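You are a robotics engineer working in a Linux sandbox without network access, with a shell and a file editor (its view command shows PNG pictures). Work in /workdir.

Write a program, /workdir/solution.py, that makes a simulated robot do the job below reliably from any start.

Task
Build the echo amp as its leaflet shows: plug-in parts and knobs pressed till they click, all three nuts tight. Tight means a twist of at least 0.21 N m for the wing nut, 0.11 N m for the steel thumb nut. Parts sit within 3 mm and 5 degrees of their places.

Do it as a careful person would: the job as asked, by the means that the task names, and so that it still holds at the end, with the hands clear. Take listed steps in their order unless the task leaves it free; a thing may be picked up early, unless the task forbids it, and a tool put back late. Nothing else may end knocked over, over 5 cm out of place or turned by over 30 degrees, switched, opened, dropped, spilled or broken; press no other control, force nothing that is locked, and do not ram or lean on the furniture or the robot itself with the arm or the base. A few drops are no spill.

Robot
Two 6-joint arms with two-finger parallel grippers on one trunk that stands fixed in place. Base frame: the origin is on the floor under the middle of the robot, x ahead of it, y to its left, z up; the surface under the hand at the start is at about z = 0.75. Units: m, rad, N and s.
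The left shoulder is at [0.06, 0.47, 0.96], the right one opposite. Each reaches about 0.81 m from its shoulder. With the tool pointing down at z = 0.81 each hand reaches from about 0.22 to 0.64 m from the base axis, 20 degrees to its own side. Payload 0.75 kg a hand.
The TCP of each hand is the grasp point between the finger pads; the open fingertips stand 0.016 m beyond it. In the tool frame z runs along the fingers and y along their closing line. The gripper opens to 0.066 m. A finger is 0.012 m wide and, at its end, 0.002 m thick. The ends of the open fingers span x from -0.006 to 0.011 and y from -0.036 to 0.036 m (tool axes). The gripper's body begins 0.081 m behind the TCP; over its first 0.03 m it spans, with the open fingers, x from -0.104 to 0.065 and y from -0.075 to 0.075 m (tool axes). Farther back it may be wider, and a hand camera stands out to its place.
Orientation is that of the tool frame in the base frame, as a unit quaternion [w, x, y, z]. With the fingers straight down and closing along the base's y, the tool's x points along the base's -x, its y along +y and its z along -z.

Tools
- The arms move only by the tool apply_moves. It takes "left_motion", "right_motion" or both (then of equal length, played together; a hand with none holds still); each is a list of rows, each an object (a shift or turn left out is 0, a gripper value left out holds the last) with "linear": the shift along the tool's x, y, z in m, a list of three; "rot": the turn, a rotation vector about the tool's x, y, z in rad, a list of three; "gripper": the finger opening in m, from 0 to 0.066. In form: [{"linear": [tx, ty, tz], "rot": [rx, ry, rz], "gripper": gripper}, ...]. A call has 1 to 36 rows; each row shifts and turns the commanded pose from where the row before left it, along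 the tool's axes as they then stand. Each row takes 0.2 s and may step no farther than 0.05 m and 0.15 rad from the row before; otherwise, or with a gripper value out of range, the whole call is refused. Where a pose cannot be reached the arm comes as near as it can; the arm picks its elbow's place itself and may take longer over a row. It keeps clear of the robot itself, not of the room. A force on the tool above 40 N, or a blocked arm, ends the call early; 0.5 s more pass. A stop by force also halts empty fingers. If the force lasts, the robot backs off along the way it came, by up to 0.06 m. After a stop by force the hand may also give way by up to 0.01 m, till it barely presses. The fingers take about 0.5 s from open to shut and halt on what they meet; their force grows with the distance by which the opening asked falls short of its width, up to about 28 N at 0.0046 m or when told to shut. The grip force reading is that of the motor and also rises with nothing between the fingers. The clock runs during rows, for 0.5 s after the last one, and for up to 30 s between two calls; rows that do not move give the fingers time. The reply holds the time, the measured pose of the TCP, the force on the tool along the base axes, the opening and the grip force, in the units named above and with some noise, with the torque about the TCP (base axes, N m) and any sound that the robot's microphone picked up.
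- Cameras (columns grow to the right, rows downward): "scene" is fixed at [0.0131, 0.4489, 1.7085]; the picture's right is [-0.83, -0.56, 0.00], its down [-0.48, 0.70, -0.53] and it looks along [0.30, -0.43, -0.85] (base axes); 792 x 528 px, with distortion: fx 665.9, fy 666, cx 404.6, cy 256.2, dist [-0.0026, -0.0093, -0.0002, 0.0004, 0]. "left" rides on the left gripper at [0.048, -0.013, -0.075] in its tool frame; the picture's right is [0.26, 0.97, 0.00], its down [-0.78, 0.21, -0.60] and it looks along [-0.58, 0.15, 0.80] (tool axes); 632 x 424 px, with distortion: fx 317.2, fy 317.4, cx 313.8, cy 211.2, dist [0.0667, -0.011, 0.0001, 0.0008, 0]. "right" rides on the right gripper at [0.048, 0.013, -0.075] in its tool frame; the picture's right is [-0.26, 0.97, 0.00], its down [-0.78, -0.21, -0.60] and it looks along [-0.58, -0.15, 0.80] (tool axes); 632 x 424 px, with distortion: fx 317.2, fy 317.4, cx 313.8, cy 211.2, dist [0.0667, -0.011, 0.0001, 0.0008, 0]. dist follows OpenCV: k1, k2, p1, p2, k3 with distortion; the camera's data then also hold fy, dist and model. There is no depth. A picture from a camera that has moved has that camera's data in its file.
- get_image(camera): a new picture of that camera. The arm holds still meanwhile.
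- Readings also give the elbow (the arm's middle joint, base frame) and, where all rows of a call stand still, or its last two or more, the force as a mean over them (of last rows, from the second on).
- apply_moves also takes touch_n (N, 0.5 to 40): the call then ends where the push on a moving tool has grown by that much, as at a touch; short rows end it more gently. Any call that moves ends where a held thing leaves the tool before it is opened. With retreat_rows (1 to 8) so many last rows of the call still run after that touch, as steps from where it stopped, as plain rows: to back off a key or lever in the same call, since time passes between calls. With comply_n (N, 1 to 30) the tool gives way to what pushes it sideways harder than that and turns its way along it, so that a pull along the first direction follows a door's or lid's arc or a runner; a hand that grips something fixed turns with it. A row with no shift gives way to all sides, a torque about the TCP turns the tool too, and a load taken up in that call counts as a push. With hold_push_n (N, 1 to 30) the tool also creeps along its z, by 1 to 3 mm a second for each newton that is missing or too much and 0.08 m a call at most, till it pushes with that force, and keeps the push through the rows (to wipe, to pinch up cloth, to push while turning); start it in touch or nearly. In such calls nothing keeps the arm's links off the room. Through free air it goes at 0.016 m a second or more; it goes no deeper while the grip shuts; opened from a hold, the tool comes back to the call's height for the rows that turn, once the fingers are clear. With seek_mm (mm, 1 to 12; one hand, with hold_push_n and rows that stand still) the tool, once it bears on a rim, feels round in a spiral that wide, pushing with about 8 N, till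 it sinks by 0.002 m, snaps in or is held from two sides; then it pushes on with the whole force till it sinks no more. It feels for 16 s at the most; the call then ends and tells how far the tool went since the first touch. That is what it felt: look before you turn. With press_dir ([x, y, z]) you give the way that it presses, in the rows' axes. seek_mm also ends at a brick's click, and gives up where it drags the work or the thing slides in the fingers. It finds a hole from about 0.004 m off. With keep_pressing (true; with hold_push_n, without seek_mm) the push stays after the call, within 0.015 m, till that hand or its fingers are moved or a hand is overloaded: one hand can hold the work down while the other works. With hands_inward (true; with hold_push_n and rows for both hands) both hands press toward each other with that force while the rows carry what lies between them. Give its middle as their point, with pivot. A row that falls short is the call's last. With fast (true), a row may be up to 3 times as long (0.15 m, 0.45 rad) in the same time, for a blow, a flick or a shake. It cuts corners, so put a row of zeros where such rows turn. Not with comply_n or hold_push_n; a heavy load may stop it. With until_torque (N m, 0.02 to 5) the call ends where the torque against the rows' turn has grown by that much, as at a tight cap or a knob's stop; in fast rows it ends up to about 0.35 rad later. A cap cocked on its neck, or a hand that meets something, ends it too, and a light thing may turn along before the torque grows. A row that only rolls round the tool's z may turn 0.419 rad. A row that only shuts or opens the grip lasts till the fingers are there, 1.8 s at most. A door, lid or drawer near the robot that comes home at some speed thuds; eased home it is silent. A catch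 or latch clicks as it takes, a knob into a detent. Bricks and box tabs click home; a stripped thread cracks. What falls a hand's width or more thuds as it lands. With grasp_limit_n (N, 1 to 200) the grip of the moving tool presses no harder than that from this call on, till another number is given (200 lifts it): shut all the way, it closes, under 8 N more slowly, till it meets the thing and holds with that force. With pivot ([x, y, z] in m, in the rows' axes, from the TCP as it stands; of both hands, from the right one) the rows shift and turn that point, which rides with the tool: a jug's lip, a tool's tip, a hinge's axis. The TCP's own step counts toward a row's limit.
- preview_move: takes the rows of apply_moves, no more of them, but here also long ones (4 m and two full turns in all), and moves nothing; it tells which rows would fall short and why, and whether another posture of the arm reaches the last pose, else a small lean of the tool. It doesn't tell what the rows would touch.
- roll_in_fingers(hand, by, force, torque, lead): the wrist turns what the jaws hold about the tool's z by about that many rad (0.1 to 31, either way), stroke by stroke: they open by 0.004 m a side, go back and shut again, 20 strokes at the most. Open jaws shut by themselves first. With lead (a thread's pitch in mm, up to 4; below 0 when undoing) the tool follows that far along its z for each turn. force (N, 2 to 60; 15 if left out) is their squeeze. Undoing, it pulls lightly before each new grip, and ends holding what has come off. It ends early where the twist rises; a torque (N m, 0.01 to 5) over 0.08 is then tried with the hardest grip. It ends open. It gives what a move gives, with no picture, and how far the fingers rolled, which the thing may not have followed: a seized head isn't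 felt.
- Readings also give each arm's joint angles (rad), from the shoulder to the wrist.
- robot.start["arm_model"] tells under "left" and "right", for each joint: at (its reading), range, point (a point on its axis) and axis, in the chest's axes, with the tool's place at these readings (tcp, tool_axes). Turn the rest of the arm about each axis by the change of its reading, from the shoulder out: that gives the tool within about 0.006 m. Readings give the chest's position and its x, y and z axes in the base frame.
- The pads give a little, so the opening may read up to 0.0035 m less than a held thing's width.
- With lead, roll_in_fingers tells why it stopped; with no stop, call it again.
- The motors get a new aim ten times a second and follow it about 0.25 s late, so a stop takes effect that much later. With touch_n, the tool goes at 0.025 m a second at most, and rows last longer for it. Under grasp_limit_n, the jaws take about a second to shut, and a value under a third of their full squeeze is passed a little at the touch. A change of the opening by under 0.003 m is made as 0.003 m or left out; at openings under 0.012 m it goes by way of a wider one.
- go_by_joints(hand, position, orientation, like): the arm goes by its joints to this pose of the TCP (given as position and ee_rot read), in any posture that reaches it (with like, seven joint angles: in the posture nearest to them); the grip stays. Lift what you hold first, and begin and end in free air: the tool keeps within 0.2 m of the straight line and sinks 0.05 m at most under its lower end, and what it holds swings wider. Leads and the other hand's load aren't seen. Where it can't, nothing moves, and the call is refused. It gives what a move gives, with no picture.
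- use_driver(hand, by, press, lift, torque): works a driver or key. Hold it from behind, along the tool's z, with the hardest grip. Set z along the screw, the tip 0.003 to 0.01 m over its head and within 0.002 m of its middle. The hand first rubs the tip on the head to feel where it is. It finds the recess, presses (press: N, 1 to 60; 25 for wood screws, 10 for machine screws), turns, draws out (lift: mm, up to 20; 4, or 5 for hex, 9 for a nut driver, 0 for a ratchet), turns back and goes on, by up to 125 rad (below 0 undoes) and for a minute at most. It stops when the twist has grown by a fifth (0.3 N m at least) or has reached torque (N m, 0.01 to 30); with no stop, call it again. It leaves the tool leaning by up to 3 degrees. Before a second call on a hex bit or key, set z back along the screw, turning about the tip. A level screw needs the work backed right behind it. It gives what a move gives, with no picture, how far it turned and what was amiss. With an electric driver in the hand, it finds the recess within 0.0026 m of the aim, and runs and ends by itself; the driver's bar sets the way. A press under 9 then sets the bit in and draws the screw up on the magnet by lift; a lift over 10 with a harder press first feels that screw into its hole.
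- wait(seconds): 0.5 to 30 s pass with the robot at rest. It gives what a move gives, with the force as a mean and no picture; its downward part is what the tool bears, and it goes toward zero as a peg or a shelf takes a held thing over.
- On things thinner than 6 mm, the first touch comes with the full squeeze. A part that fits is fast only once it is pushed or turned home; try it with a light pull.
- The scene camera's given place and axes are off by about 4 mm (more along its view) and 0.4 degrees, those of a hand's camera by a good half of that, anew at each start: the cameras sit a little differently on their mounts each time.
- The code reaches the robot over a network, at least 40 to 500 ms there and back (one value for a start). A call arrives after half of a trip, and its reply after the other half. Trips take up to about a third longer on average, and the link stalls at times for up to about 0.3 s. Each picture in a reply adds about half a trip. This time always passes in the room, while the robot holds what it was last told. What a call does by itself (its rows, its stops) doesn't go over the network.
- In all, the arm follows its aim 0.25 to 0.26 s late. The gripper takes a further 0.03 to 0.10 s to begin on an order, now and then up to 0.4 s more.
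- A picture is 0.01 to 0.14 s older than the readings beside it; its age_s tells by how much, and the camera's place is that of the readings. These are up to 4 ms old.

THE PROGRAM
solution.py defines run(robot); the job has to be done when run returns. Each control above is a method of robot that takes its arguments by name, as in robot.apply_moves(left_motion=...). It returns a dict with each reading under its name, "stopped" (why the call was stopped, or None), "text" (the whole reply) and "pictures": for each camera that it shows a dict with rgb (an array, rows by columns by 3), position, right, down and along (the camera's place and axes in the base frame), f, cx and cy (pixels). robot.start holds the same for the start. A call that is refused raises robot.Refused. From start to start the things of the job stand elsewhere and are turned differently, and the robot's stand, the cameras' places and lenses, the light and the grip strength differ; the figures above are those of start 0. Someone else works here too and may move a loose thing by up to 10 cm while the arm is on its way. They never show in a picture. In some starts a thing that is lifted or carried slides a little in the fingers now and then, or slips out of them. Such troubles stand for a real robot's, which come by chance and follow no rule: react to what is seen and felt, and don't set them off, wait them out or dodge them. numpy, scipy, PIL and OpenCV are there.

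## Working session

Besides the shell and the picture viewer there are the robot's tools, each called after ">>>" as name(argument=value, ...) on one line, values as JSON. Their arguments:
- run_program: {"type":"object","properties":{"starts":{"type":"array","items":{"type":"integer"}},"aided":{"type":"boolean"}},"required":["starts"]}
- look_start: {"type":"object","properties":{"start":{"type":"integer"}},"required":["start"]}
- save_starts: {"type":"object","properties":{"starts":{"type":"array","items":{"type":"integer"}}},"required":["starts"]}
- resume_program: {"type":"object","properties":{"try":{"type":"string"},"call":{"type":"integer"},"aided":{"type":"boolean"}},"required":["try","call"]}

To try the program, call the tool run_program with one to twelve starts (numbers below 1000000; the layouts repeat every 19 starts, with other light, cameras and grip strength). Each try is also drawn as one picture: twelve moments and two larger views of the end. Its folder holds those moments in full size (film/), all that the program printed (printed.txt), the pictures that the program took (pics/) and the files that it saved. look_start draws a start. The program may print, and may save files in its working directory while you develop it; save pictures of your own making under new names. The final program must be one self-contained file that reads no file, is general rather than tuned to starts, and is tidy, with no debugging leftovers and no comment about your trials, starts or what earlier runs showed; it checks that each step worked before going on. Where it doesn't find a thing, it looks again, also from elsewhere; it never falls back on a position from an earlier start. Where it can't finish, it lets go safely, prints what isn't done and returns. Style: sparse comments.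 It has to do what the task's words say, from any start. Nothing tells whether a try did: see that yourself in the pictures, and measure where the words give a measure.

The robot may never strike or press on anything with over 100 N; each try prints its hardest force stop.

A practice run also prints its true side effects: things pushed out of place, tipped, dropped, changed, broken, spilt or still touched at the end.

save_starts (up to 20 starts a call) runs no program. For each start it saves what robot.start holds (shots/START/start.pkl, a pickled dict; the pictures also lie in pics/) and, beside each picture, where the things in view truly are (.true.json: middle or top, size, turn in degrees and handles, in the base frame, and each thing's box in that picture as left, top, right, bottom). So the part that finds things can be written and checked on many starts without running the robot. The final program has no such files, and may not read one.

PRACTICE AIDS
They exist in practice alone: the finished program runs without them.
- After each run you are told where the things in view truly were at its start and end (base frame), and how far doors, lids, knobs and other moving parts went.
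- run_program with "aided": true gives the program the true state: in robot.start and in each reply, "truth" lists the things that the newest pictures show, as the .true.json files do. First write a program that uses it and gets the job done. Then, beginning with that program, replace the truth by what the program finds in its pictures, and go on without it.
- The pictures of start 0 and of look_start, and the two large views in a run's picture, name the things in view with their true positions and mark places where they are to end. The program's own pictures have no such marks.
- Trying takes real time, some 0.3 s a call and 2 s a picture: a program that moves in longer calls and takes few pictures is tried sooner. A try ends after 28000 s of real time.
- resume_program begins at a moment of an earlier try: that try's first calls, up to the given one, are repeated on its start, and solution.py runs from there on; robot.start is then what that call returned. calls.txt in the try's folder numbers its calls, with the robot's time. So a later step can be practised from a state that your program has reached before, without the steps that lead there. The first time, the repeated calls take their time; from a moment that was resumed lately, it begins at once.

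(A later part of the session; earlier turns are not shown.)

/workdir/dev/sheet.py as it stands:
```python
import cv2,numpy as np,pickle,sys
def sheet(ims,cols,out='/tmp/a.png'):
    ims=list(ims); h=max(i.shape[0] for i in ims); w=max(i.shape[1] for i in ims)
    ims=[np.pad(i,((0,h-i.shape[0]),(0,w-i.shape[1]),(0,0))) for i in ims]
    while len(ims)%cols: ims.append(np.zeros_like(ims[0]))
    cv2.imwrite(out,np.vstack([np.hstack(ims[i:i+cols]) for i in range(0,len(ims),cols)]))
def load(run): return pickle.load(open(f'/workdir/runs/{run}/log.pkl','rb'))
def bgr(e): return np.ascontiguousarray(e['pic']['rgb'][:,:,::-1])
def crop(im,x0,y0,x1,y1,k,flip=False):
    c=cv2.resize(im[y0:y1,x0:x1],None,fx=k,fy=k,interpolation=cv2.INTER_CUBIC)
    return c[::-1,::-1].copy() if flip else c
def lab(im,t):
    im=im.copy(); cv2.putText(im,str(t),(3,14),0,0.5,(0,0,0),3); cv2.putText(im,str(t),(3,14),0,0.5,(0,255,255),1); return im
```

```bash
cd /workdir/dev; cat src/p6_room.py; cat devkit.py; cat e17.py; cat t30.py; cat build.py
```

```text
# ---------------------------------------------------------------- room to move

def skin(near, far, pace):
    """Points on the sides of a frustum between two rectangles (z, x from, x to, y from, y to)."""
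    points = []
    for z, x0, x1, y0, y1 in np.linspace(near, far, int(abs(far[0] - near[0]) / pace) + 2):
        points += [(x, y, z) for x in np.linspace(x0, x1, int((x1 - x0) / pace) + 2) for y in (y0, y1)]
        points += [(x, y, z) for y in np.linspace(y0, y1, int((y1 - y0) / pace) + 2)[1:-1] for x in (x0, x1)]
    return np.array(points)


def block(x0, x1, y0, y1, z0, z1, pace=11):
    axes = [np.linspace(a, b, int((b - a) / pace) + 2) for a, b in ((x0, x1), (y0, y1))]
    return np.r_[[(x, y, z1) for x in axes[0] for y in axes[1]], skin((z0, x0, x1, y0, y1), (z1, x0, x1, y0, y1), 22)]


TIP_POINTS = skin((16, -3, 9, 0, 2.3), (-15, -13, 16, 0, 15.5), 3.5)
SHANK_POINTS = np.r_[skin(FINGER[1], FINGER[2], 7), skin(FINGER[2], FINGER[3], 12)]
BODY_POINTS = np.r_[block(-20, 32, -75, 75, -110, -78), block(40, 66, -27, 27, -95, -68),
                    block(-104, -60, -22, 22, -135, -88), block(-40, 40, -40, 40, -230, -110, 40)]
BODY_CORNERS = BODY_POINTS[ConvexHull(BODY_POINTS).vertices]
TRUNK_X = 150
TIGHT, EASY, WIDE = (1, 3, 7), (4, 8, 14), (14, 14, 22)


class Room:
    """A height map of the table and what stands on it, also grown sideways by some margins."""

    CORNER, SIZE = np.array([100, -900]), (850, 1700)

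    def __init__(self, ground, bodies):
        self.maps = {0: ground.copy()}
        self.maps[0][:TRUNK_X - self.CORNER[X]] = 1100
        for shape, T in bodies:
            for hull in shape.hulls:
                self.stamp(self.maps[0], apply(T, hull))
        grown = self.maps[0]
        for margin in range(1, max(WIDE) + 1):
            grown = cv2.dilate(grown, cv2.getStructuringElement(cv2.MORPH_CROSS if margin % 2 == 0 else cv2.MORPH_RECT, (3, 3)))
            if margin in TIGHT + EASY + WIDE:
                self.maps[margin] = grown

    @classmethod
    def stamp(cls, heights, points):
        cells = np.clip((points[:, :2] - cls.CORNER).round().astype(np.int32), 0, np.array(cls.SIZE) - 1)
        low, high = cells.min(0), cells.max(0) + 1
        mask = np.zeros(high - low, np.uint8)
        cv2.fillConvexPoly(mask, cv2.convexHull(np.ascontiguousarray((cells - low)[:, ::-1])), 1)
        patch = heights[low[0]:high[0], low[1]:high[1]]
        np.maximum(patch, mask * np.float32(points[:, Z].max()), out=patch)

    @classmethod
    def cells(cls, points):
        return tuple(np.clip((points[..., k] - cls.CORNER[k] + 0.5).astype(np.int32), 0, cls.SIZE[k] - 1) for k in (X, Y))

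    def above(self, poses, points, margin):
        """For each pose, how far the lowest of its points stays above the map."""
        batches = (placed(np.float32(poses[k:k + 200]), np.float32(points)) for k in range(0, len(poses), 200))
        return np.concatenate([(batch[..., Z] - self.maps[margin][self.cells(batch)]).min(1) for batch in batches])

    def clearance(self, poses, opening, margins):
        """For each tool pose, how far the hand could still sink."""
        least = self.above(poses, BODY_POINTS, margins[2]) - margins[2]
        for side in (-1, 1):
            fingers = shifted(poses, side * np.reshape(opening, (-1, 1)) / 2 * poses[:, :3, Y])
            for points, margin, spare in ((TIP_POINTS, margins[0], -1.5), (SHANK_POINTS, margins[1], margins[1])):
                least = np.minimum(least, self.above(fingers, points * (1, side, 1), margin) - spare)
        return least

    def free_radius(self, points):
        """How far these points are from the nearest thing or table edge."""
        radii = cv2.distanceTransform((self.maps[0] == TABLE_Z).astype(np.uint8), cv2.DIST_L2, 3)
        return radii[self.cells(points)]

    def opening(self, T, grip):
        """The widest handy opening for a grip with the tool at T."""
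        for slack, margins in ((9, EASY), (7, EASY), (5, EASY), (5, TIGHT), (4, TIGHT), (3, TIGHT)):
            opening = opening_for(grip.width, min(slack, grip.slack))
            if self.clearance(T[None], opening, margins)[0] >= 0:
                break
        return opening


def opening_for(width, slack):
    return np.minimum(66.0, width + 2 * slack)


def grasp_costs(room, arm, poses, widths, lean_cost):
    """How awkward each tool pose is for this arm; infinite where it is out of reach or room."""
    shape, poses = poses.shape[:-2], poses.reshape(-1, 4, 4)
    widths, lean = np.broadcast_to(widths, shape).ravel(), np.pi - tilt_of(poses)
    cost = np.full(len(poses), np.inf)
    left = np.nonzero((lean < 56 * DEG) & (np.abs(poses[:, Z, Y]) < 0.15))[0]
    left = left[(poses[left, X, :3] @ BODY_CORNERS.T).min(1) + poses[left, X, 3] > TRUNK_X + 25]
    spare = np.minimum(arm.spare_reach(poses[left]), arm.spare_reach(raised(poses[left], 40)) + 2)
    left, spare = left[spare > 14], spare[spare > 14]
    cost[left] = lean_cost * (lean[left] / (16 * DEG)) ** 2 + 2 * np.maximum(1 - spare / 50, 0) ** 2
    for slack, margins, fine in ((7, EASY, 1.0), (4, EASY, 2.0), (3, TIGHT, np.inf)):
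        if len(left):
            left = left[room.clearance(poses[left], opening_for(widths[left], slack), margins) < 0]
            cost[left] += fine
    return cost.reshape(shape)


def hoisted(arm, T, height, drawn_in):
    """T lifted to a height and drawn toward the shoulder as far as the reach asks, or farther."""
    T = raised(T, max(height - T[Z, 3], 0))
    wrist = apply(T, (0, 0, -HAND_LENGTH)) - arm.shoulder
    most = np.sqrt(max((STRETCH - 22) ** 2 - wrist[Z] ** 2, 1)) - drawn_in
    return shifted(T, -np.r_[unit(wrist[:2]), 0] * max(norm(wrist[:2]) - most, 0))


def route(room, arm, goal, opening, cargo):
    """Joint angles that lead to the goal over everything; cargo holds points of what the hand carries."""
    start, best = arm.T, (-np.inf, None)
    ways = itertools.product((825, 855, 890, 930, 980, 1040), (0, 60, 130, 200), (0, 60, 130, 200))
    for height, first_in, last_in in sorted(ways, key=lambda way: way[0] + (way[1] + way[2]) / 4):
        A, B = hoisted(arm, start, height, first_in), hoisted(arm, goal, height, last_in)
        if min(arm.spare_reach(A), arm.spare_reach(B)) < -10:
            continue
        a, b = arm.joints(A), arm.joints(B)
        path = arm.line(start, A) + list(np.linspace(a, b, int(np.abs(b - a).max() / 0.04) + 2)) + arm.line(B, goal)
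        poses = shifted(chain(np.array(path) + arm.bend(a))[0], arm.shoulder)
        away = np.minimum(*(np.maximum(norm((poses - end)[:, :2, 3]), 100 * norm((poses - end)[:, :3, :3]).max(1))
                            for end in (start, goal)))
        off_table = len(cargo) and poses[:, X, 3].min() < min(start[X, 3], goal[X, 3], TABLE_EDGE + 20) - 8
        spare = -5.0 if off_table else np.inf
        for chosen, margins, rise in ((away > 20, WIDE, 22), ((away > 6) & (away <= 20), EASY, 8)):
            if chosen.any() and spare > best[0]:
                spare = min(spare, room.clearance(poses[chosen], opening, margins).min() - rise)
                if len(cargo):
                    spare = min(spare, room.above(poses[chosen], cargo, margins[1]).min() - rise)
        if spare > best[0]:
            best = spare, arm.line(start, A, 40) + [a, b] + arm.line(B, goal, 40)
        if spare > 0:
            break
    if best[0] < -15:
        raise Failed("no free way for the arm")
    return best[1]


import pickle,os,json,time,glob,io
import core
from core import *
np.set_printoptions(legacy="1.25",precision=2,suppress=True,linewidth=170)
KINDS={k.name:k for k in vars(core).values() if isinstance(k,Kind)}
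ALIAS={'amplifier chassis':'chassis','amplifier hood':'hood','steel thumb nut':'thumb nut','flat fuse':'fuse','blue player module':'blue module','red radio module':'red module'}
def kind_of(n):
    n=ALIAS.get(n,n)
    return KINDS.get(n) or (KNOB if 'knob' in n else None)
def truth_pose(t):
    k=kind_of(t['name']);R=about(Z,t['yaw']*DEG)
    if t['tilt']>45: R=R@about(X,np.pi/2)
    return pose(np.array(t['centre'])*1000-R@k.shape.middle,R)
def from_truth(b,truth):
    for t in truth:
        k=kind_of(t['name'])
        if k is None: print('unknown',t['name']);continue
        T=truth_pose(t)
        if abs(T[2,3]-750)<2.5 and t['tilt']<45 or k is CHASSIS: T[2,3]=750
        b.add(k,T,np.diag(np.r_[1,1,2 if k is CHASSIS else .3,.3*DEG,.3*DEG,1*DEG]**2))
NV=[0]
def snap(b,view,arm,tag=''):
    os.makedirs('views',exist_ok=True)
    pickle.dump(dict(tag=tag,hand=arm.name,pic=view.picture,camera=view.camera,tool=arm.T,gap=arm.gap,time=arm.reply['time'],
        things=[(t.name,t.T,getattr(t.parent,'name',None)) for t in b.things],truth=b.robot.truth),open(f'views/{NV[0]:03d}.pkl','wb'));NV[0]+=1
_vi=View.__init__
def vi(self,picture,*a,**k): _vi(self,picture,*a,**k);self.picture=picture
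View.__init__=vi
_measure=World.measure;TXT=[]
def measure(self,view,arm,t,*a,**k):
    before=inverse(arm.camera.T)@t.T;t.fit=None
    ok=_measure(self,view,arm,t,*a,**k)
    d=twist_between(arm.camera.T@before,t.T)
    if t.fit and t.fit.count: TXT.append(f"|{t.name[:5]}{'' if ok else ' NO'} {t.fit.share:.2f}/{t.fit.count} {norm(d[:3]):.1f} {norm(d[3:])/DEG:.1f}")
    return ok
World.measure=measure
_view=World.view
def view(self,*a,**k): World.last=v=_view(self,*a,**k);return v
World.view=view
_look=World.look
def look(self,arm,*a,**k):
    TXT.clear();ok=_look(self,arm,*a,**k)
    print(f'  v{NV[0]} {arm.name[0]}'+''.join(TXT));snap(self,World.last,arm)
    return ok
World.look=look
_bear=World.bearings
def bearings(self,view,arm,*a):
    import sys
    if sys._getframe(1).f_code.co_name!='lift': return _bear(self,view,arm,*a)
    TXT.clear();ok=_bear(self,view,arm);print(f'  v{NV[0]} {arm.name[0]}'+''.join(TXT));snap(self,view,arm);return ok
World.bearings=bearings
def note(self,view,arm,txt): print(f'  v{NV[0]} {arm.name[0]}',txt);snap(self,view,arm)
World.note=note
class P(pickle.Pickler):
    def persistent_id(s,o):
        if o is s.robot: return 'robot'
        if isinstance(o,Kind): return 'K'+o.name
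        if isinstance(o,Shape):
            for k in KINDS.values():
                if k.shape is o: return 'S'+k.name
class U(pickle.Unpickler):
    def persistent_load(s,p): return s.robot if p=='robot' else KINDS[p[1:]] if p[0]=='K' else KINDS[p[1:]].shape
def save(b,name):
    for t in b.things: t.fit=None
    with open(name+'.state','wb') as f: p=P(f);p.robot=b.robot;p.dump(b)
    print('SAVED',name,'call',b.robot.calls,'t',max(a.reply['time'] for a in b.arms))
def restore(robot,path):
    with open(path,'rb') as f: u=U(f);u.robot=robot;return u.load()
class Counting:
    def __init__(s,robot,calls=0): s._r=robot;s.calls=calls;s.start=robot.start;s.Refused=robot.Refused;s.verbose=False;s.truth=None
    def __getattr__(s,n):
        f=getattr(s._r,n)
        def g(**k):
            s.calls+=1
            try: r=f(**k)
            except s.Refused as e: print('    REFUSED',s.calls,n,e,np.round(k.get('like',0),2));raise
            if r.get('truth'): s.truth=r['truth']
            extra=[l for l in r['text'].split('\n') if l and not l.startswith(('time','left_','right_','chest','truth','stops so far','stopped in','left joints allow','right joints allow'))] if n!='get_image' else []
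            if r.get('stopped') or extra: print(f'    #{s.calls} {n[:2]} t={r.get("time")}',(r.get("stopped") or '')[:90],[l[:150] for l in extra if not l.startswith('stopped (')])
            return r
        return g
def st(arm,goal=None,tag=''):
    s=f'  {tag} t={arm.reply["time"]} p={arm.place.round(1)} gap={arm.gap:.1f} gf={arm.reply[arm.name+"_gripper_force"]} F={arm.force} tq={arm.reply[arm.name+"_torque"]} lag={((arm.aim-arm.exact_joints())*1e3).round(0)}'
    if goal is not None: e=twist_between(goal,arm.T);s+=f' err={e[:3].round(1)} {(e[3:]/DEG).round(1)}'
    print(s)
_call=Arm.call
def call(self,control,**k):
    try: _call(self,control,**k)
    finally:
        r=self.reply
        with open('joints.log','ab') as f: pickle.dump(dict(hand=self.name,control=control,aim=self.aim.copy(),q=self.exact_joints(),F=self.force,tq=np.array(r[self.name+'_torque']),stop=r['stopped'],t=r['time'],T=self.T,held=getattr(self.held,'name',None),gap=self.gap),f)
Arm.call=call
def resume(robot,run,name,calls):
    robot=Counting(robot,calls);b=restore(robot,glob.glob(f'/workdir/runs/{run}*/{name}.state')[0]);return robot,b
def one(b,k,i=0): return b.all_of(k)[i]
def rel(thing,site,tag=''):
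    L=inverse(site)@thing.T;print(f'  {tag} rel {L[:3,3].round(2)} rot {(turn_vector(L[:3,:3])/DEG).round(1)}')
class Dummy:
    calls=0;Refused=Exception
def offline(run,name): return restore(Dummy(),glob.glob(f'/workdir/runs/{run}*/{name}.state')[0])
def why(b,thing,T,arms=None,top=4):
    k=thing.kind;room=b.room([thing]);rows=[]
    for arm in arms or b.arms:
        for g,(G,w) in enumerate(zip(k.tools,k.widths)):
            P=T@k.turns@G;c=grasp_costs(room,arm,P,w,1.);sp=np.minimum(arm.spare_reach(P),arm.spare_reach(raised(P,40))+2);o=opening_for(w,3)
            for i in range(len(P)):
                p=P[i:i+1]
                if sp[i]>-10 and tilt_of(p[0])>124*DEG and abs(p[0,2,1])<.15:
                    cl=[room.above(p,BODY_POINTS,7)[0]-7]+[room.above(p,np.r_[x+(0,o/2,0),(x+(0,o/2,0))*(1,-1,1)],m)[0] for x,m in((TIP_POINTS,1),(SHANK_POINTS,3))]
                    rows.append((min(min(cl),sp[i]-14),f'     {arm.name[0]} g{g} w{w} lean {180-tilt_of(p[0])/DEG:.0f} cost {c[i]:.1f} spare {sp[i]:.0f} body/tip/shank {np.round(cl)}'))
    for _,r in sorted(rows,reverse=True)[:top]: print(r)
def wall(b,x): Room.stamp(b.ground,np.array([(xx,y,1500) for xx in (x,950) for y in (-900,800)]))

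_plan=Bench.plan
def plan(self,thing,site):
    t0=time.time();arm,g,tu,stop=r=_plan(self,thing,site);G=thing.T@tu@thing.kind.tools[g]
    print('PLAN',thing.name,arm.name,'grip',g,thing.kind.widths[g],'tilt',round(180-tilt_of(G)/DEG),'at',thing.place.round(),'stop',None if stop is None else (stop[:3,3].round(),round(tilt_of(stop)/DEG)),f'cost {self.total:.1f} {time.time()-t0:.1f}s');return r
Bench.plan=plan

def keep(self,shots):
    pack=lambda p: dict(p,rgb=cv2.imencode('.png',p['rgb'])[1])
    start=dict(self.robot.start);start['pictures']={k:pack(p) for k,p in start['pictures'].items()}
    log=[dict(hand=a.name,reply={k:v for k,v in r.items() if k not in('pictures','text')},pic=pack(p),truth=[]) for a,r,p in shots]
    pickle.dump((start,log),open(f'tour{self.tours}.pkl','wb'))
Job.keep=keep

import sys,traceback,builtins
OUT=sys.stdout;SUM=[];NS=[0]
def where(e): return ' < '.join(f'{f.name}:{f.lineno}' for f in traceback.extract_tb(e.__traceback__)[::-1] if f.filename.endswith('core.py'))
_fill=Job.fill
def fill(self,site):
    i=self.sites.index(site)+2;save(self,f's{i}_{NS[0]}');print('=====',i,site.kind.name);self.step=i;_fill(self,site)
Job.fill=fill
_work=Job.work
def work(self):
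    try:
        if getattr(self,'skip',False):
            self.skip=False
            for site in self.undone(): self.fill(site)
        else: _work(self)
    except Exception as e:
        NS[0]+=1;print('\nFAIL',repr(e),where(e));SUM.append(f'#{self.robot.calls} v{NV[0]} s{getattr(self,"step",0)} {str(e)[:55]} [{where(e)[:40]}]');save(self,f'f{NS[0]}')
        if NS[0]>=Job.most: raise KeyError('enough')
        raise
Job.work=work;Job.most=7
_mr=Job.make_room
def make_room(self): print();save(self,f's1_{NS[0]}');_mr(self)
Job.make_room=make_room
def drive(robot,state=None,skip=True):
    t=time.time();sys.stdout=open('log.txt','w',buffering=1)
    try:
        if state: robot,b=resume(robot,*state);b.skip=skip;b.measure_fingers=lambda *a:None
        else: b=Job(Counting(robot))
        if state:
            del b.measure_fingers;Job.measure_fingers=lambda *a:None
            if not skip:
                for arm in b.arms:
                    if not arm.parked: b.free(arm)
        b.build()
        for arm in b.arms: b.park(arm)
    except Exception as e: SUM.append('CRASH '+repr(e)[:80]+where(e)[:60])
    finally: sys.stdout=OUT
    print('\n'.join(SUM[-7:]));print('undone',len(b.undone()),'wall',round((time.time()-t)/60),'cpu',round(time.process_time()))
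def TRUE(b,thing):
    c=[t for t in b.robot.truth or [] if kind_of(t['name']) is thing.kind]
    if not c: return ''
    t=min(c,key=lambda t:norm(np.array(t['centre'])*1000-thing.middle));return f"T z{t['centre'][2]*1000:.1f} y{t['yaw']:.0f}"
core.TRUE=TRUE
import random
def run(robot):
    rng=random.Random(int(robot.start['left_position'][0]*1e6+robot.start['right_position'][1]*1e5)+int(robot.start['pictures']['scene']['rgb'].sum()))
    todo={RING,DISC,TONE,MAIN,HOOD};armed=[None];tries={}
    _enter=Bench.enter;_follow=Arm.follow;_leaf=core.leaflet
    def enter(self,arm,site):
        if site.kind in todo: todo.discard(site.kind);armed[0]=rng.uniform(.15,1);self.dropped=site.kind
        try: _enter(self,arm,site)
        finally: armed[0]=None
    Bench.enter=enter
    _call2=Arm.call
    def call(self,control,**k):
        key=self.name+'_motion'
        if armed[0] and key in k and len(k[key])>3:
            rows=k[key];n=max(1,int(armed[0]*len(rows))-1);rows=[dict(r) for r in rows[:n+2]]
            for r in rows[n-1:]: r['gripper']=min(.066,self.gap/1000+.02)
            f=armed[0];armed[0]=None;_call2(self,control,**{key:rows});self.aim=self.exact_joints()+SAG
            print('DROP',self.held.name,round(f,2),self.place.round());self.grip(0);raise Stopped('dropped')
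        _call2(self,control,**k)
    Arm.call=call
    def leaflet(ch):
        s=_leaf(ch)
        for x in s: x.done=x.kind not in (RING,DISC,TONE,MAIN,HOOD)
        return s
    core.leaflet=leaflet
    _ts=World.take_stock
    def take_stock(self,shots):
        k=getattr(self,'dropped',None)
        if k:
            t=SEEN.get(k);print('\nTRUTH tour',self.tours,k.name,t and (np.round(np.array(t['centre'])*1000),t['yaw'],t['tilt'],'amp',(apply(inverse(self.chassis.T),np.array(t['centre'])*1000)).round()))
            pickle.dump((k.name,t),open(f'truth{self.tours}.pkl','wb'));save(self,f'pre{self.tours}')
        _ts(self,shots)
        if k: print('\nFOUND',[(t.middle.round(),round(tilt_of(t.T)/DEG)) for t in self.all_of(k)])
    World.take_stock=take_stock
    SEEN={};_pic=Arm.picture
    def picture(self):
        p=_pic(self)
        for t in self.robot.truth or []: SEEN[kind_of(t['name'])]=t
        return p
    Arm.picture=picture
    _sv=Job.survey
    def survey(self): SEEN.clear();_sv(self)
    Job.survey=survey
    _f=Job.fill
    def fill(self,site):
        tries[site.kind]=tries.get(site.kind,0)+1
        if tries[site.kind]>3 or site.kind in self.missing():
            site.done=True;SUM.append('SKIP '+site.kind.name);KIT.pop(site.kind);self.dropped=None;return
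        _f(self,site);self.dropped=None
    Job.fill=fill;Job.most=14
    Job.berth.__globals__['HOOD']
    drive(robot);print([s for s in SUM if 'dropped' not in s][:-7])
# offline re-survey: RUN state tour
from t11 import *
def tour(run,k):
    start,log=pickle.load(open(glob.glob(f'/workdir/runs/{run}*/tour{k}.pkl')[0],'rb'))
    for e in log: e['pic']['rgb']=cv2.imdecode(e['pic']['rgb'],1)
    return log
for spec in sys.argv[1:]:
    run,state,k=spec.split(':');b=offline(run,state);log=tour(run,k)
    for arm in b.arms:
        t=arm.held
        if t and t.mounted: t.attach(b.chassis)
        elif t: b.forget(t)
        arm.held=None;arm.load=0
    shots=[([a for a in b.arms if a.name==e['hand']][0],e['reply'],e['pic']) for e in log]
    T=b.chassis.T;t0=time.time();print('==',spec);b.take_stock(shots)
    print('\n  moved',twist_between(T,b.chassis.T).round(2),'missing',[k.name for k in b.missing()],round(time.time()-t0))
import sys,glob
src=''.join(open(f).read() for f in sorted(glob.glob('/workdir/dev/src/p*.py')))
open('/workdir/dev/core.py','w').write(src)
if len(sys.argv)>1:
    src='import sys\nsys.path.insert(0,"/workdir/dev")\nfrom devkit import *\n'+open('/workdir/dev/'+sys.argv[1]).read()
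else: src=''.join(l for l in src.splitlines(True) if not l.rstrip().endswith('# DEV'))
open('/workdir/solution.py','w').write(src.rstrip()+'\n')
```

```bash
cd /workdir/runs; grep -v "^    #" 058_start126/log.txt | cut -c1-170 | sed -n 1,200p | grep -n "" | sed -n 40,150p; cat ../dev/show.py
```

```text
40:  v15 l|chass 0.93/182 0.3 0.5
41:   haul left [-2. -4.  0.] [-0.  -0.3 -0.3] 7.9
42:  v16 l|chass 0.90/476 0.3 0.1
43:   berth [0. 0. 0.] 5.5 []
44:SAVED s2_1 call 269 t 410.5
45:===== 2 ring transformer
46:PLAN ring transformer left grip 0 56 tilt 2 at [348. 325. 750.] stop None cost 0.0 0.2s
47:  v17 l|ring  0.91/108 0.6 1.3
48:DROP ring transformer 0.5 [395. 223. 870.]
49:
50:FAIL Stopped('dropped') follow:1041 < steer:1831 < travel:1817 < enter:2121 < insert:2165 < fill:2351 < work:2383
51:SAVED f2 call 286 t 435.1
52:Setback: dropped.
53:
54:TRUTH tour 3 ring transformer (array([382., 271., 763.]), -163.0, 0, 'amp', array([-233.,    6.,   13.]))
55:SAVED pre3 call 349 t 533.2
56:|ring 1.28* 0.31 0.17 0.13
57:FOUND [(array([381., 268., 763.]), 2)]
58:
59:SAVED s1_2 call 351 t 544.0
60:   berth [0. 0. 0.] 5.7 []
61:SAVED s2_2 call 351 t 544.0
62:===== 2 ring transformer
63:PLAN ring transformer left grip 0 56 tilt 2 at [381. 268. 750.] stop None cost 0.0 0.1s
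64:  v18 l|ring  0.95/111 1.0 0.4
65:  v19 l|chass 0.88/175 0.2 0.0|ring  0.89/102 0.2 0.3
66:  v20 l|chass 0.94/192 0.2 0.0|ring  0.88/105 0.1 0.1
67:   enter 0 1 [ 0.46 48.72] [ 0.11 41.42] [0. 0. 0.] [ 2.2 -2.2  0.7]
68:   press 3 [ 6.9 -7.5 11.3] -0.5 
69:   seat [0.59 0.41]
70:  v21 l|chass 0.95/315 0.3 0.0|ring  0.93/104 0.2 0.1
71:   left True [0.18 0.04]
72:SAVED s3_2 call 380 t 580.7
73:===== 3 clamp disc
74:PLAN clamp disc left grip 0 16 tilt 1 at [376. 471. 750.] stop None cost 0.0 0.1s
75:  v22 l|clamp 0.85/91 0.6 1.0
76:DROP clamp disc 0.79 [424. 152. 859.]
77:
78:FAIL Stopped('dropped') follow:1041 < steer:1831 < travel:1817 < enter:2121 < insert:2165 < fill:2351 < work:2383
79:SAVED f3 call 395 t 605.1
80:Setback: dropped.
81:
82:TRUTH tour 4 clamp disc (array([442., 167., 754.]), 17.0, 180, 'amp', array([-132.,   70.,    4.]))
83:SAVED pre4 call 458 t 704.0
84:|clam 1.56* 0.69 0.61 0.56
85:FOUND [(array([441., 165., 760.]), 1)]
86:SAVED s3_3 call 460 t 716.0
87:===== 3 clamp disc
88:PLAN clamp disc left grip 0 16 tilt 1 at [441. 165. 756.] stop None cost 0.0 0.1s
89:
90:FAIL Failed('the grip missed the clamp disc') take:1902 < lift:2088 < fetch:2101 < insert:2163 < fill:2351 < work:2383
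91:SAVED f4 call 470 t 731.3
92:Setback: the grip missed the clamp disc.
93:
94:TRUTH tour 5 clamp disc (array([445., 167., 754.]), 16.0, 180, 'amp', array([-132.,   73.,    4.]))
95:SAVED pre5 call 533 t 826.7
96:
97:FOUND [(array([443., 165., 761.]), 0)]
98:SAVED s3_4 call 535 t 833.4
99:===== 3 clamp disc
100:PLAN clamp disc left grip 0 16 tilt 0 at [443. 165. 757.] stop None cost 0.0 0.0s
101:
102:FAIL Failed('the grip missed the clamp disc') take:1902 < lift:2088 < fetch:2101 < insert:2163 < fill:2351 < work:2383
103:SAVED f5 call 547 t 850.9
104:Setback: the grip missed the clamp disc.
105:
106:TRUTH tour 6 clamp disc (array([443., 167., 754.]), 15.0, 180, 'amp', array([-132.,   71.,    4.]))
107:SAVED pre6 call 610 t 950.1
108:
109:FOUND [(array([443., 165., 761.]), 0)]
110:SAVED s5_5 call 612 t 957.0
111:===== 5 tone board
112:PLAN tone board right grip 10 13.5 tilt 40 at [ 662. -272.  749.] stop (array([ 420., -310.,  750.]), 0) cost 6.8 0.7s
113:   tight tone board [-0.1  0.2 -1.1]
114:  v23 r|tone  0.76/141 0.4 0.6
115:  v24 r|tone  0.77/144 0.0 0.1
116:  v25 r|tone  0.90/328 3.0 0.2
117:PLAN tone board right grip 26 13.5 tilt 0 at [ 422. -312.  750.] stop None cost 0.0 0.0s
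118:  v26 r|chass 0.92/525 0.2 0.0
119:   tight tone board [1.  0.2 0.7]
120:  v27 r|tone  0.89/180 0.5 0.2
121:DROP tone board 0.92 [366. -32. 894.]
122:
123:FAIL Stopped('dropped') follow:1041 < steer:1831 < travel:1817 < enter:2121 < insert:2165 < fill:2351 < work:2383
124:SAVED f6 call 652 t 1025.5
125:Setback: dropped.
126:
127:TRUTH tour 7 tone board (array([375., -31., 787.]), -53.0, 19, 'amp', array([69., 12., 37.]))
128:SAVED pre7 call 717 t 1131.3
129:|tone 0.42 0.31 0.30 0.28 0.25 0.22|tone 0.32 0.29 0.28 0.27 0.23 0.22|tone 0.32 0.29 0.28 0.27 0.23 0.22   unconfirmed tone board [False, False]
130:
131:FOUND []
132:SAVED s6_6 call 719 t 1164.4
133:===== 6 main board
134:PLAN main board right grip 117 56.0 tilt 8 at [ 545. -134.  761.] stop None cost 1.6 0.0s
135:  v28 r|chass 0.91/561 0.2 0.0
136:  v29 r|main  0.74/509 2.2 1.2
137:DROP main board 0.22 [ 543. -148.  849.]
138:
139:FAIL Stopped('dropped') follow:1041 < steer:1831 < travel:1817 < enter:2121 < insert:2165 < fill:2351 < work:2383
140:SAVED f7 call 734 t 1185.4
141:Setback: dropped.
142:
143:TRUTH tour 8 main board (array([ 542., -135.,  764.]), -85.0, 0, 'amp', array([165., 184.,  14.]))
144:SAVED pre8 call 798 t 1289.2
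145:|main 1.32* 0.13 0.11 0.08
146:FOUND [(array([ 540., -137.,  764.]), 0)]
147:SAVED s6_7 call 800 t 1305.9
148:===== 6 main board
149:PLAN main board right grip 117 56.0 tilt 8 at [ 540. -137.  761.] stop None cost 1.6 0.0s
150:  v30 r|chass 0.91/552 0.2 0.0
import sys;sys.path.insert(0,'/workdir/dev')
from devkit import *
from sheet import sheet,lab
def run_dir(n): return sorted(glob.glob(f'/workdir/runs/{int(n):03d}_*'))[0] if str(n).isdigit() else glob.glob(f'/workdir/runs/{n}*')[0]
def load_view(run,i):
    e=pickle.load(open(f'{run_dir(run)}/views/{i:03d}.pkl','rb'))
    tool=inverse(e['camera'])@e['tool']
    v=View(e['pic'],e['camera'],[(FINGER_COVERS[s],tool@pose((0,s*e['gap']/2,0))) for s in(-1,1)])
    return e,v
def overlay(e,v,k=1.,box=None,dots=True):
    im=cv2.resize(np.clip(v.rgb*v.gain,0,255).astype(np.uint8)[:,:,::-1],None,fx=k,fy=k,interpolation=cv2.INTER_CUBIC).copy()
    bodies=[(KINDS[n].shape,T) for n,T,_ in e['things']]
    if dots:
        for i,(s,T) in enumerate(bodies):
            if not v.shows(apply(T,s.middle),s.radius): continue
            l,t,sure=v.edges(s,T,bodies[:i]+bodies[i+1:],3000)
            if len(l):
                for p in v.project(apply(T,l)): cv2.circle(im,tuple(((p+.5)*k-.5).round().astype(int)),1 if k>2.9 else 0,(255,0,255),-1)
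        for s in(-1,1):
            for p in v.project(apply(e['tool']@pose((0,s*e['gap']/2,0)),FINGERS[s].edges[:,:3])): cv2.circle(im,tuple(((p+.5)*k-.5).round().astype(int)),0,(255,255,0),-1)
    if box is not None: im=im[int(box[1]*k):int(box[3]*k),int(box[0]*k):int(box[2]*k)]
    return im[::-1,::-1].copy()
if __name__=='__main__':
    a=sys.argv[1:];run=a[0];mode=a[1];ids=[int(x) for x in a[2:]]
    k,box,cols={'f':(.78,None,3),'F':(1.18,None,2),'c':(2,(190,30,440,250),3),'C':(3,(190,30,440,250),2),'s':(1.5,(190,30,440,250),4)}[mode[0]]
    sheet([lab(overlay(*load_view(run,i),k,box,'n' not in mode),i) for i in ids],cols)
```

```bash
cd /workdir/runs; grep -v "^    #" 058_start126/log.txt | cut -c1-170 | sed -n 150,230p; cd ../dev; python3 show.py 058_start126 F 31 32 35 36
```

```text
  v30 r|chass 0.91/552 0.2 0.0
  v31 r|main  0.73/503 1.1 0.6
  v32 r|chass 0.88/159 0.1 0.0|main  NO 0.26/203 0.0 0.0

FAIL Failed('the main board is not in the fingers as it was') check_grip:1915 < enter:2122 < insert:2165 < fill:2351 < work:2383
SAVED f8 call 815 t 1328.4
Setback: the main board is not in the fingers as it was.
  v33 r|main  0.84/595 1.7 0.9

TRUTH tour 9 main board (array([ 544., -133.,  764.]), -86.0, 0, 'amp', array([163., 186.,  14.]))
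SAVED pre9 call 888 t 1443.0

FOUND [(array([ 542., -136.,  764.]), 0)]
SAVED s6_8 call 890 t 1449.5
===== 6 main board
PLAN main board right grip 117 56.0 tilt 8 at [ 542. -136.  761.] stop None cost 1.6 0.0s
  v34 r|chass 0.90/561 0.2 0.0
  v35 r|main  0.72/497 1.3 0.8
  v36 r|chass 0.86/135 0.2 0.0|main  NO 0.24/189 0.0 0.0

FAIL Failed('the main board is not in the fingers as it was') check_grip:1915 < enter:2122 < insert:2165 < fill:2351 < work:2383
SAVED f9 call 907 t 1474.3
Setback: the main board is not in the fingers as it was.
  v37 r|main  0.80/568 0.9 0.6

TRUTH tour 10 main board (array([ 544., -133.,  764.]), -87.0, 0, 'amp', array([163., 186.,  14.]))
SAVED pre10 call 980 t 1584.8

FOUND [(array([ 542., -135.,  764.]), 0)]
SAVED s14_9 call 982 t 1591.4
===== 14 hood
PLAN hood left grip 0 9 tilt 0 at [495. 329. 750.] stop None cost 0.0 0.0s
  v38 l|chass 0.84/509 0.1 0.0
  v39 l|hood 0.96/68 1.5 0.5
DROP hood 0.87 [371.  32. 967.]

FAIL Stopped('dropped') follow:1041 < steer:1831 < travel:1817 < enter:2121 < insert:2165 < fill:2351 < work:2383
SAVED f10 call 998 t 1621.9
Setback: dropped.

TRUTH tour 11 hood (array([390.,  51., 814.]), -86.0, 12, 'amp', array([-14.,  24.,  64.]))
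SAVED pre11 call 1062 t 1727.5
   unconfirmed chassis [False, False, False, False]
   unconfirmed chassis [False, False]
   unconfirmed chassis [False]
   unconfirmed clamp disc [False, False, False, False]
|hood 0.97* 0.40 0.37
FOUND [(array([389.,  48., 811.]), 12)]
SAVED s14_10 call 1064 t 1744.9
===== 14 hood

FAIL Failed('no way to bring the hood to its place') plan:2048 < lift:2082 < fetch:2101 < insert:2163 < fill:2351 < work:2383
SAVED f11 call 1064 t 1744.9
Setback: no way to bring the hood to its place.

TRUTH tour 12 hood (array([390.,  51., 814.]), -86.0, 12, 'amp', array([-14.,  24.,  64.]))
SAVED pre12 call 1127 t 1845.4

FOUND [(array([389.,  48., 812.]), 12)]
SAVED s14_11 call 1129 t 1851.7
===== 14 hood

FAIL Failed('no way to bring the hood to its place') plan:2048 < lift:2082 < fetch:2101 < insert:2163 < fill:2351 < work:2383
SAVED f12 call 1129 t 1851.7
Setback: no way to bring the hood to its place.

TRUTH tour 13 hood (array([390.,  51., 814.]), -86.0, 12, 'amp', array([-14.,  23.,  64.]))
SAVED pre13 call 1192 t 1948.2

FOUND [(array([389.,  48., 812.]), 12)]
```

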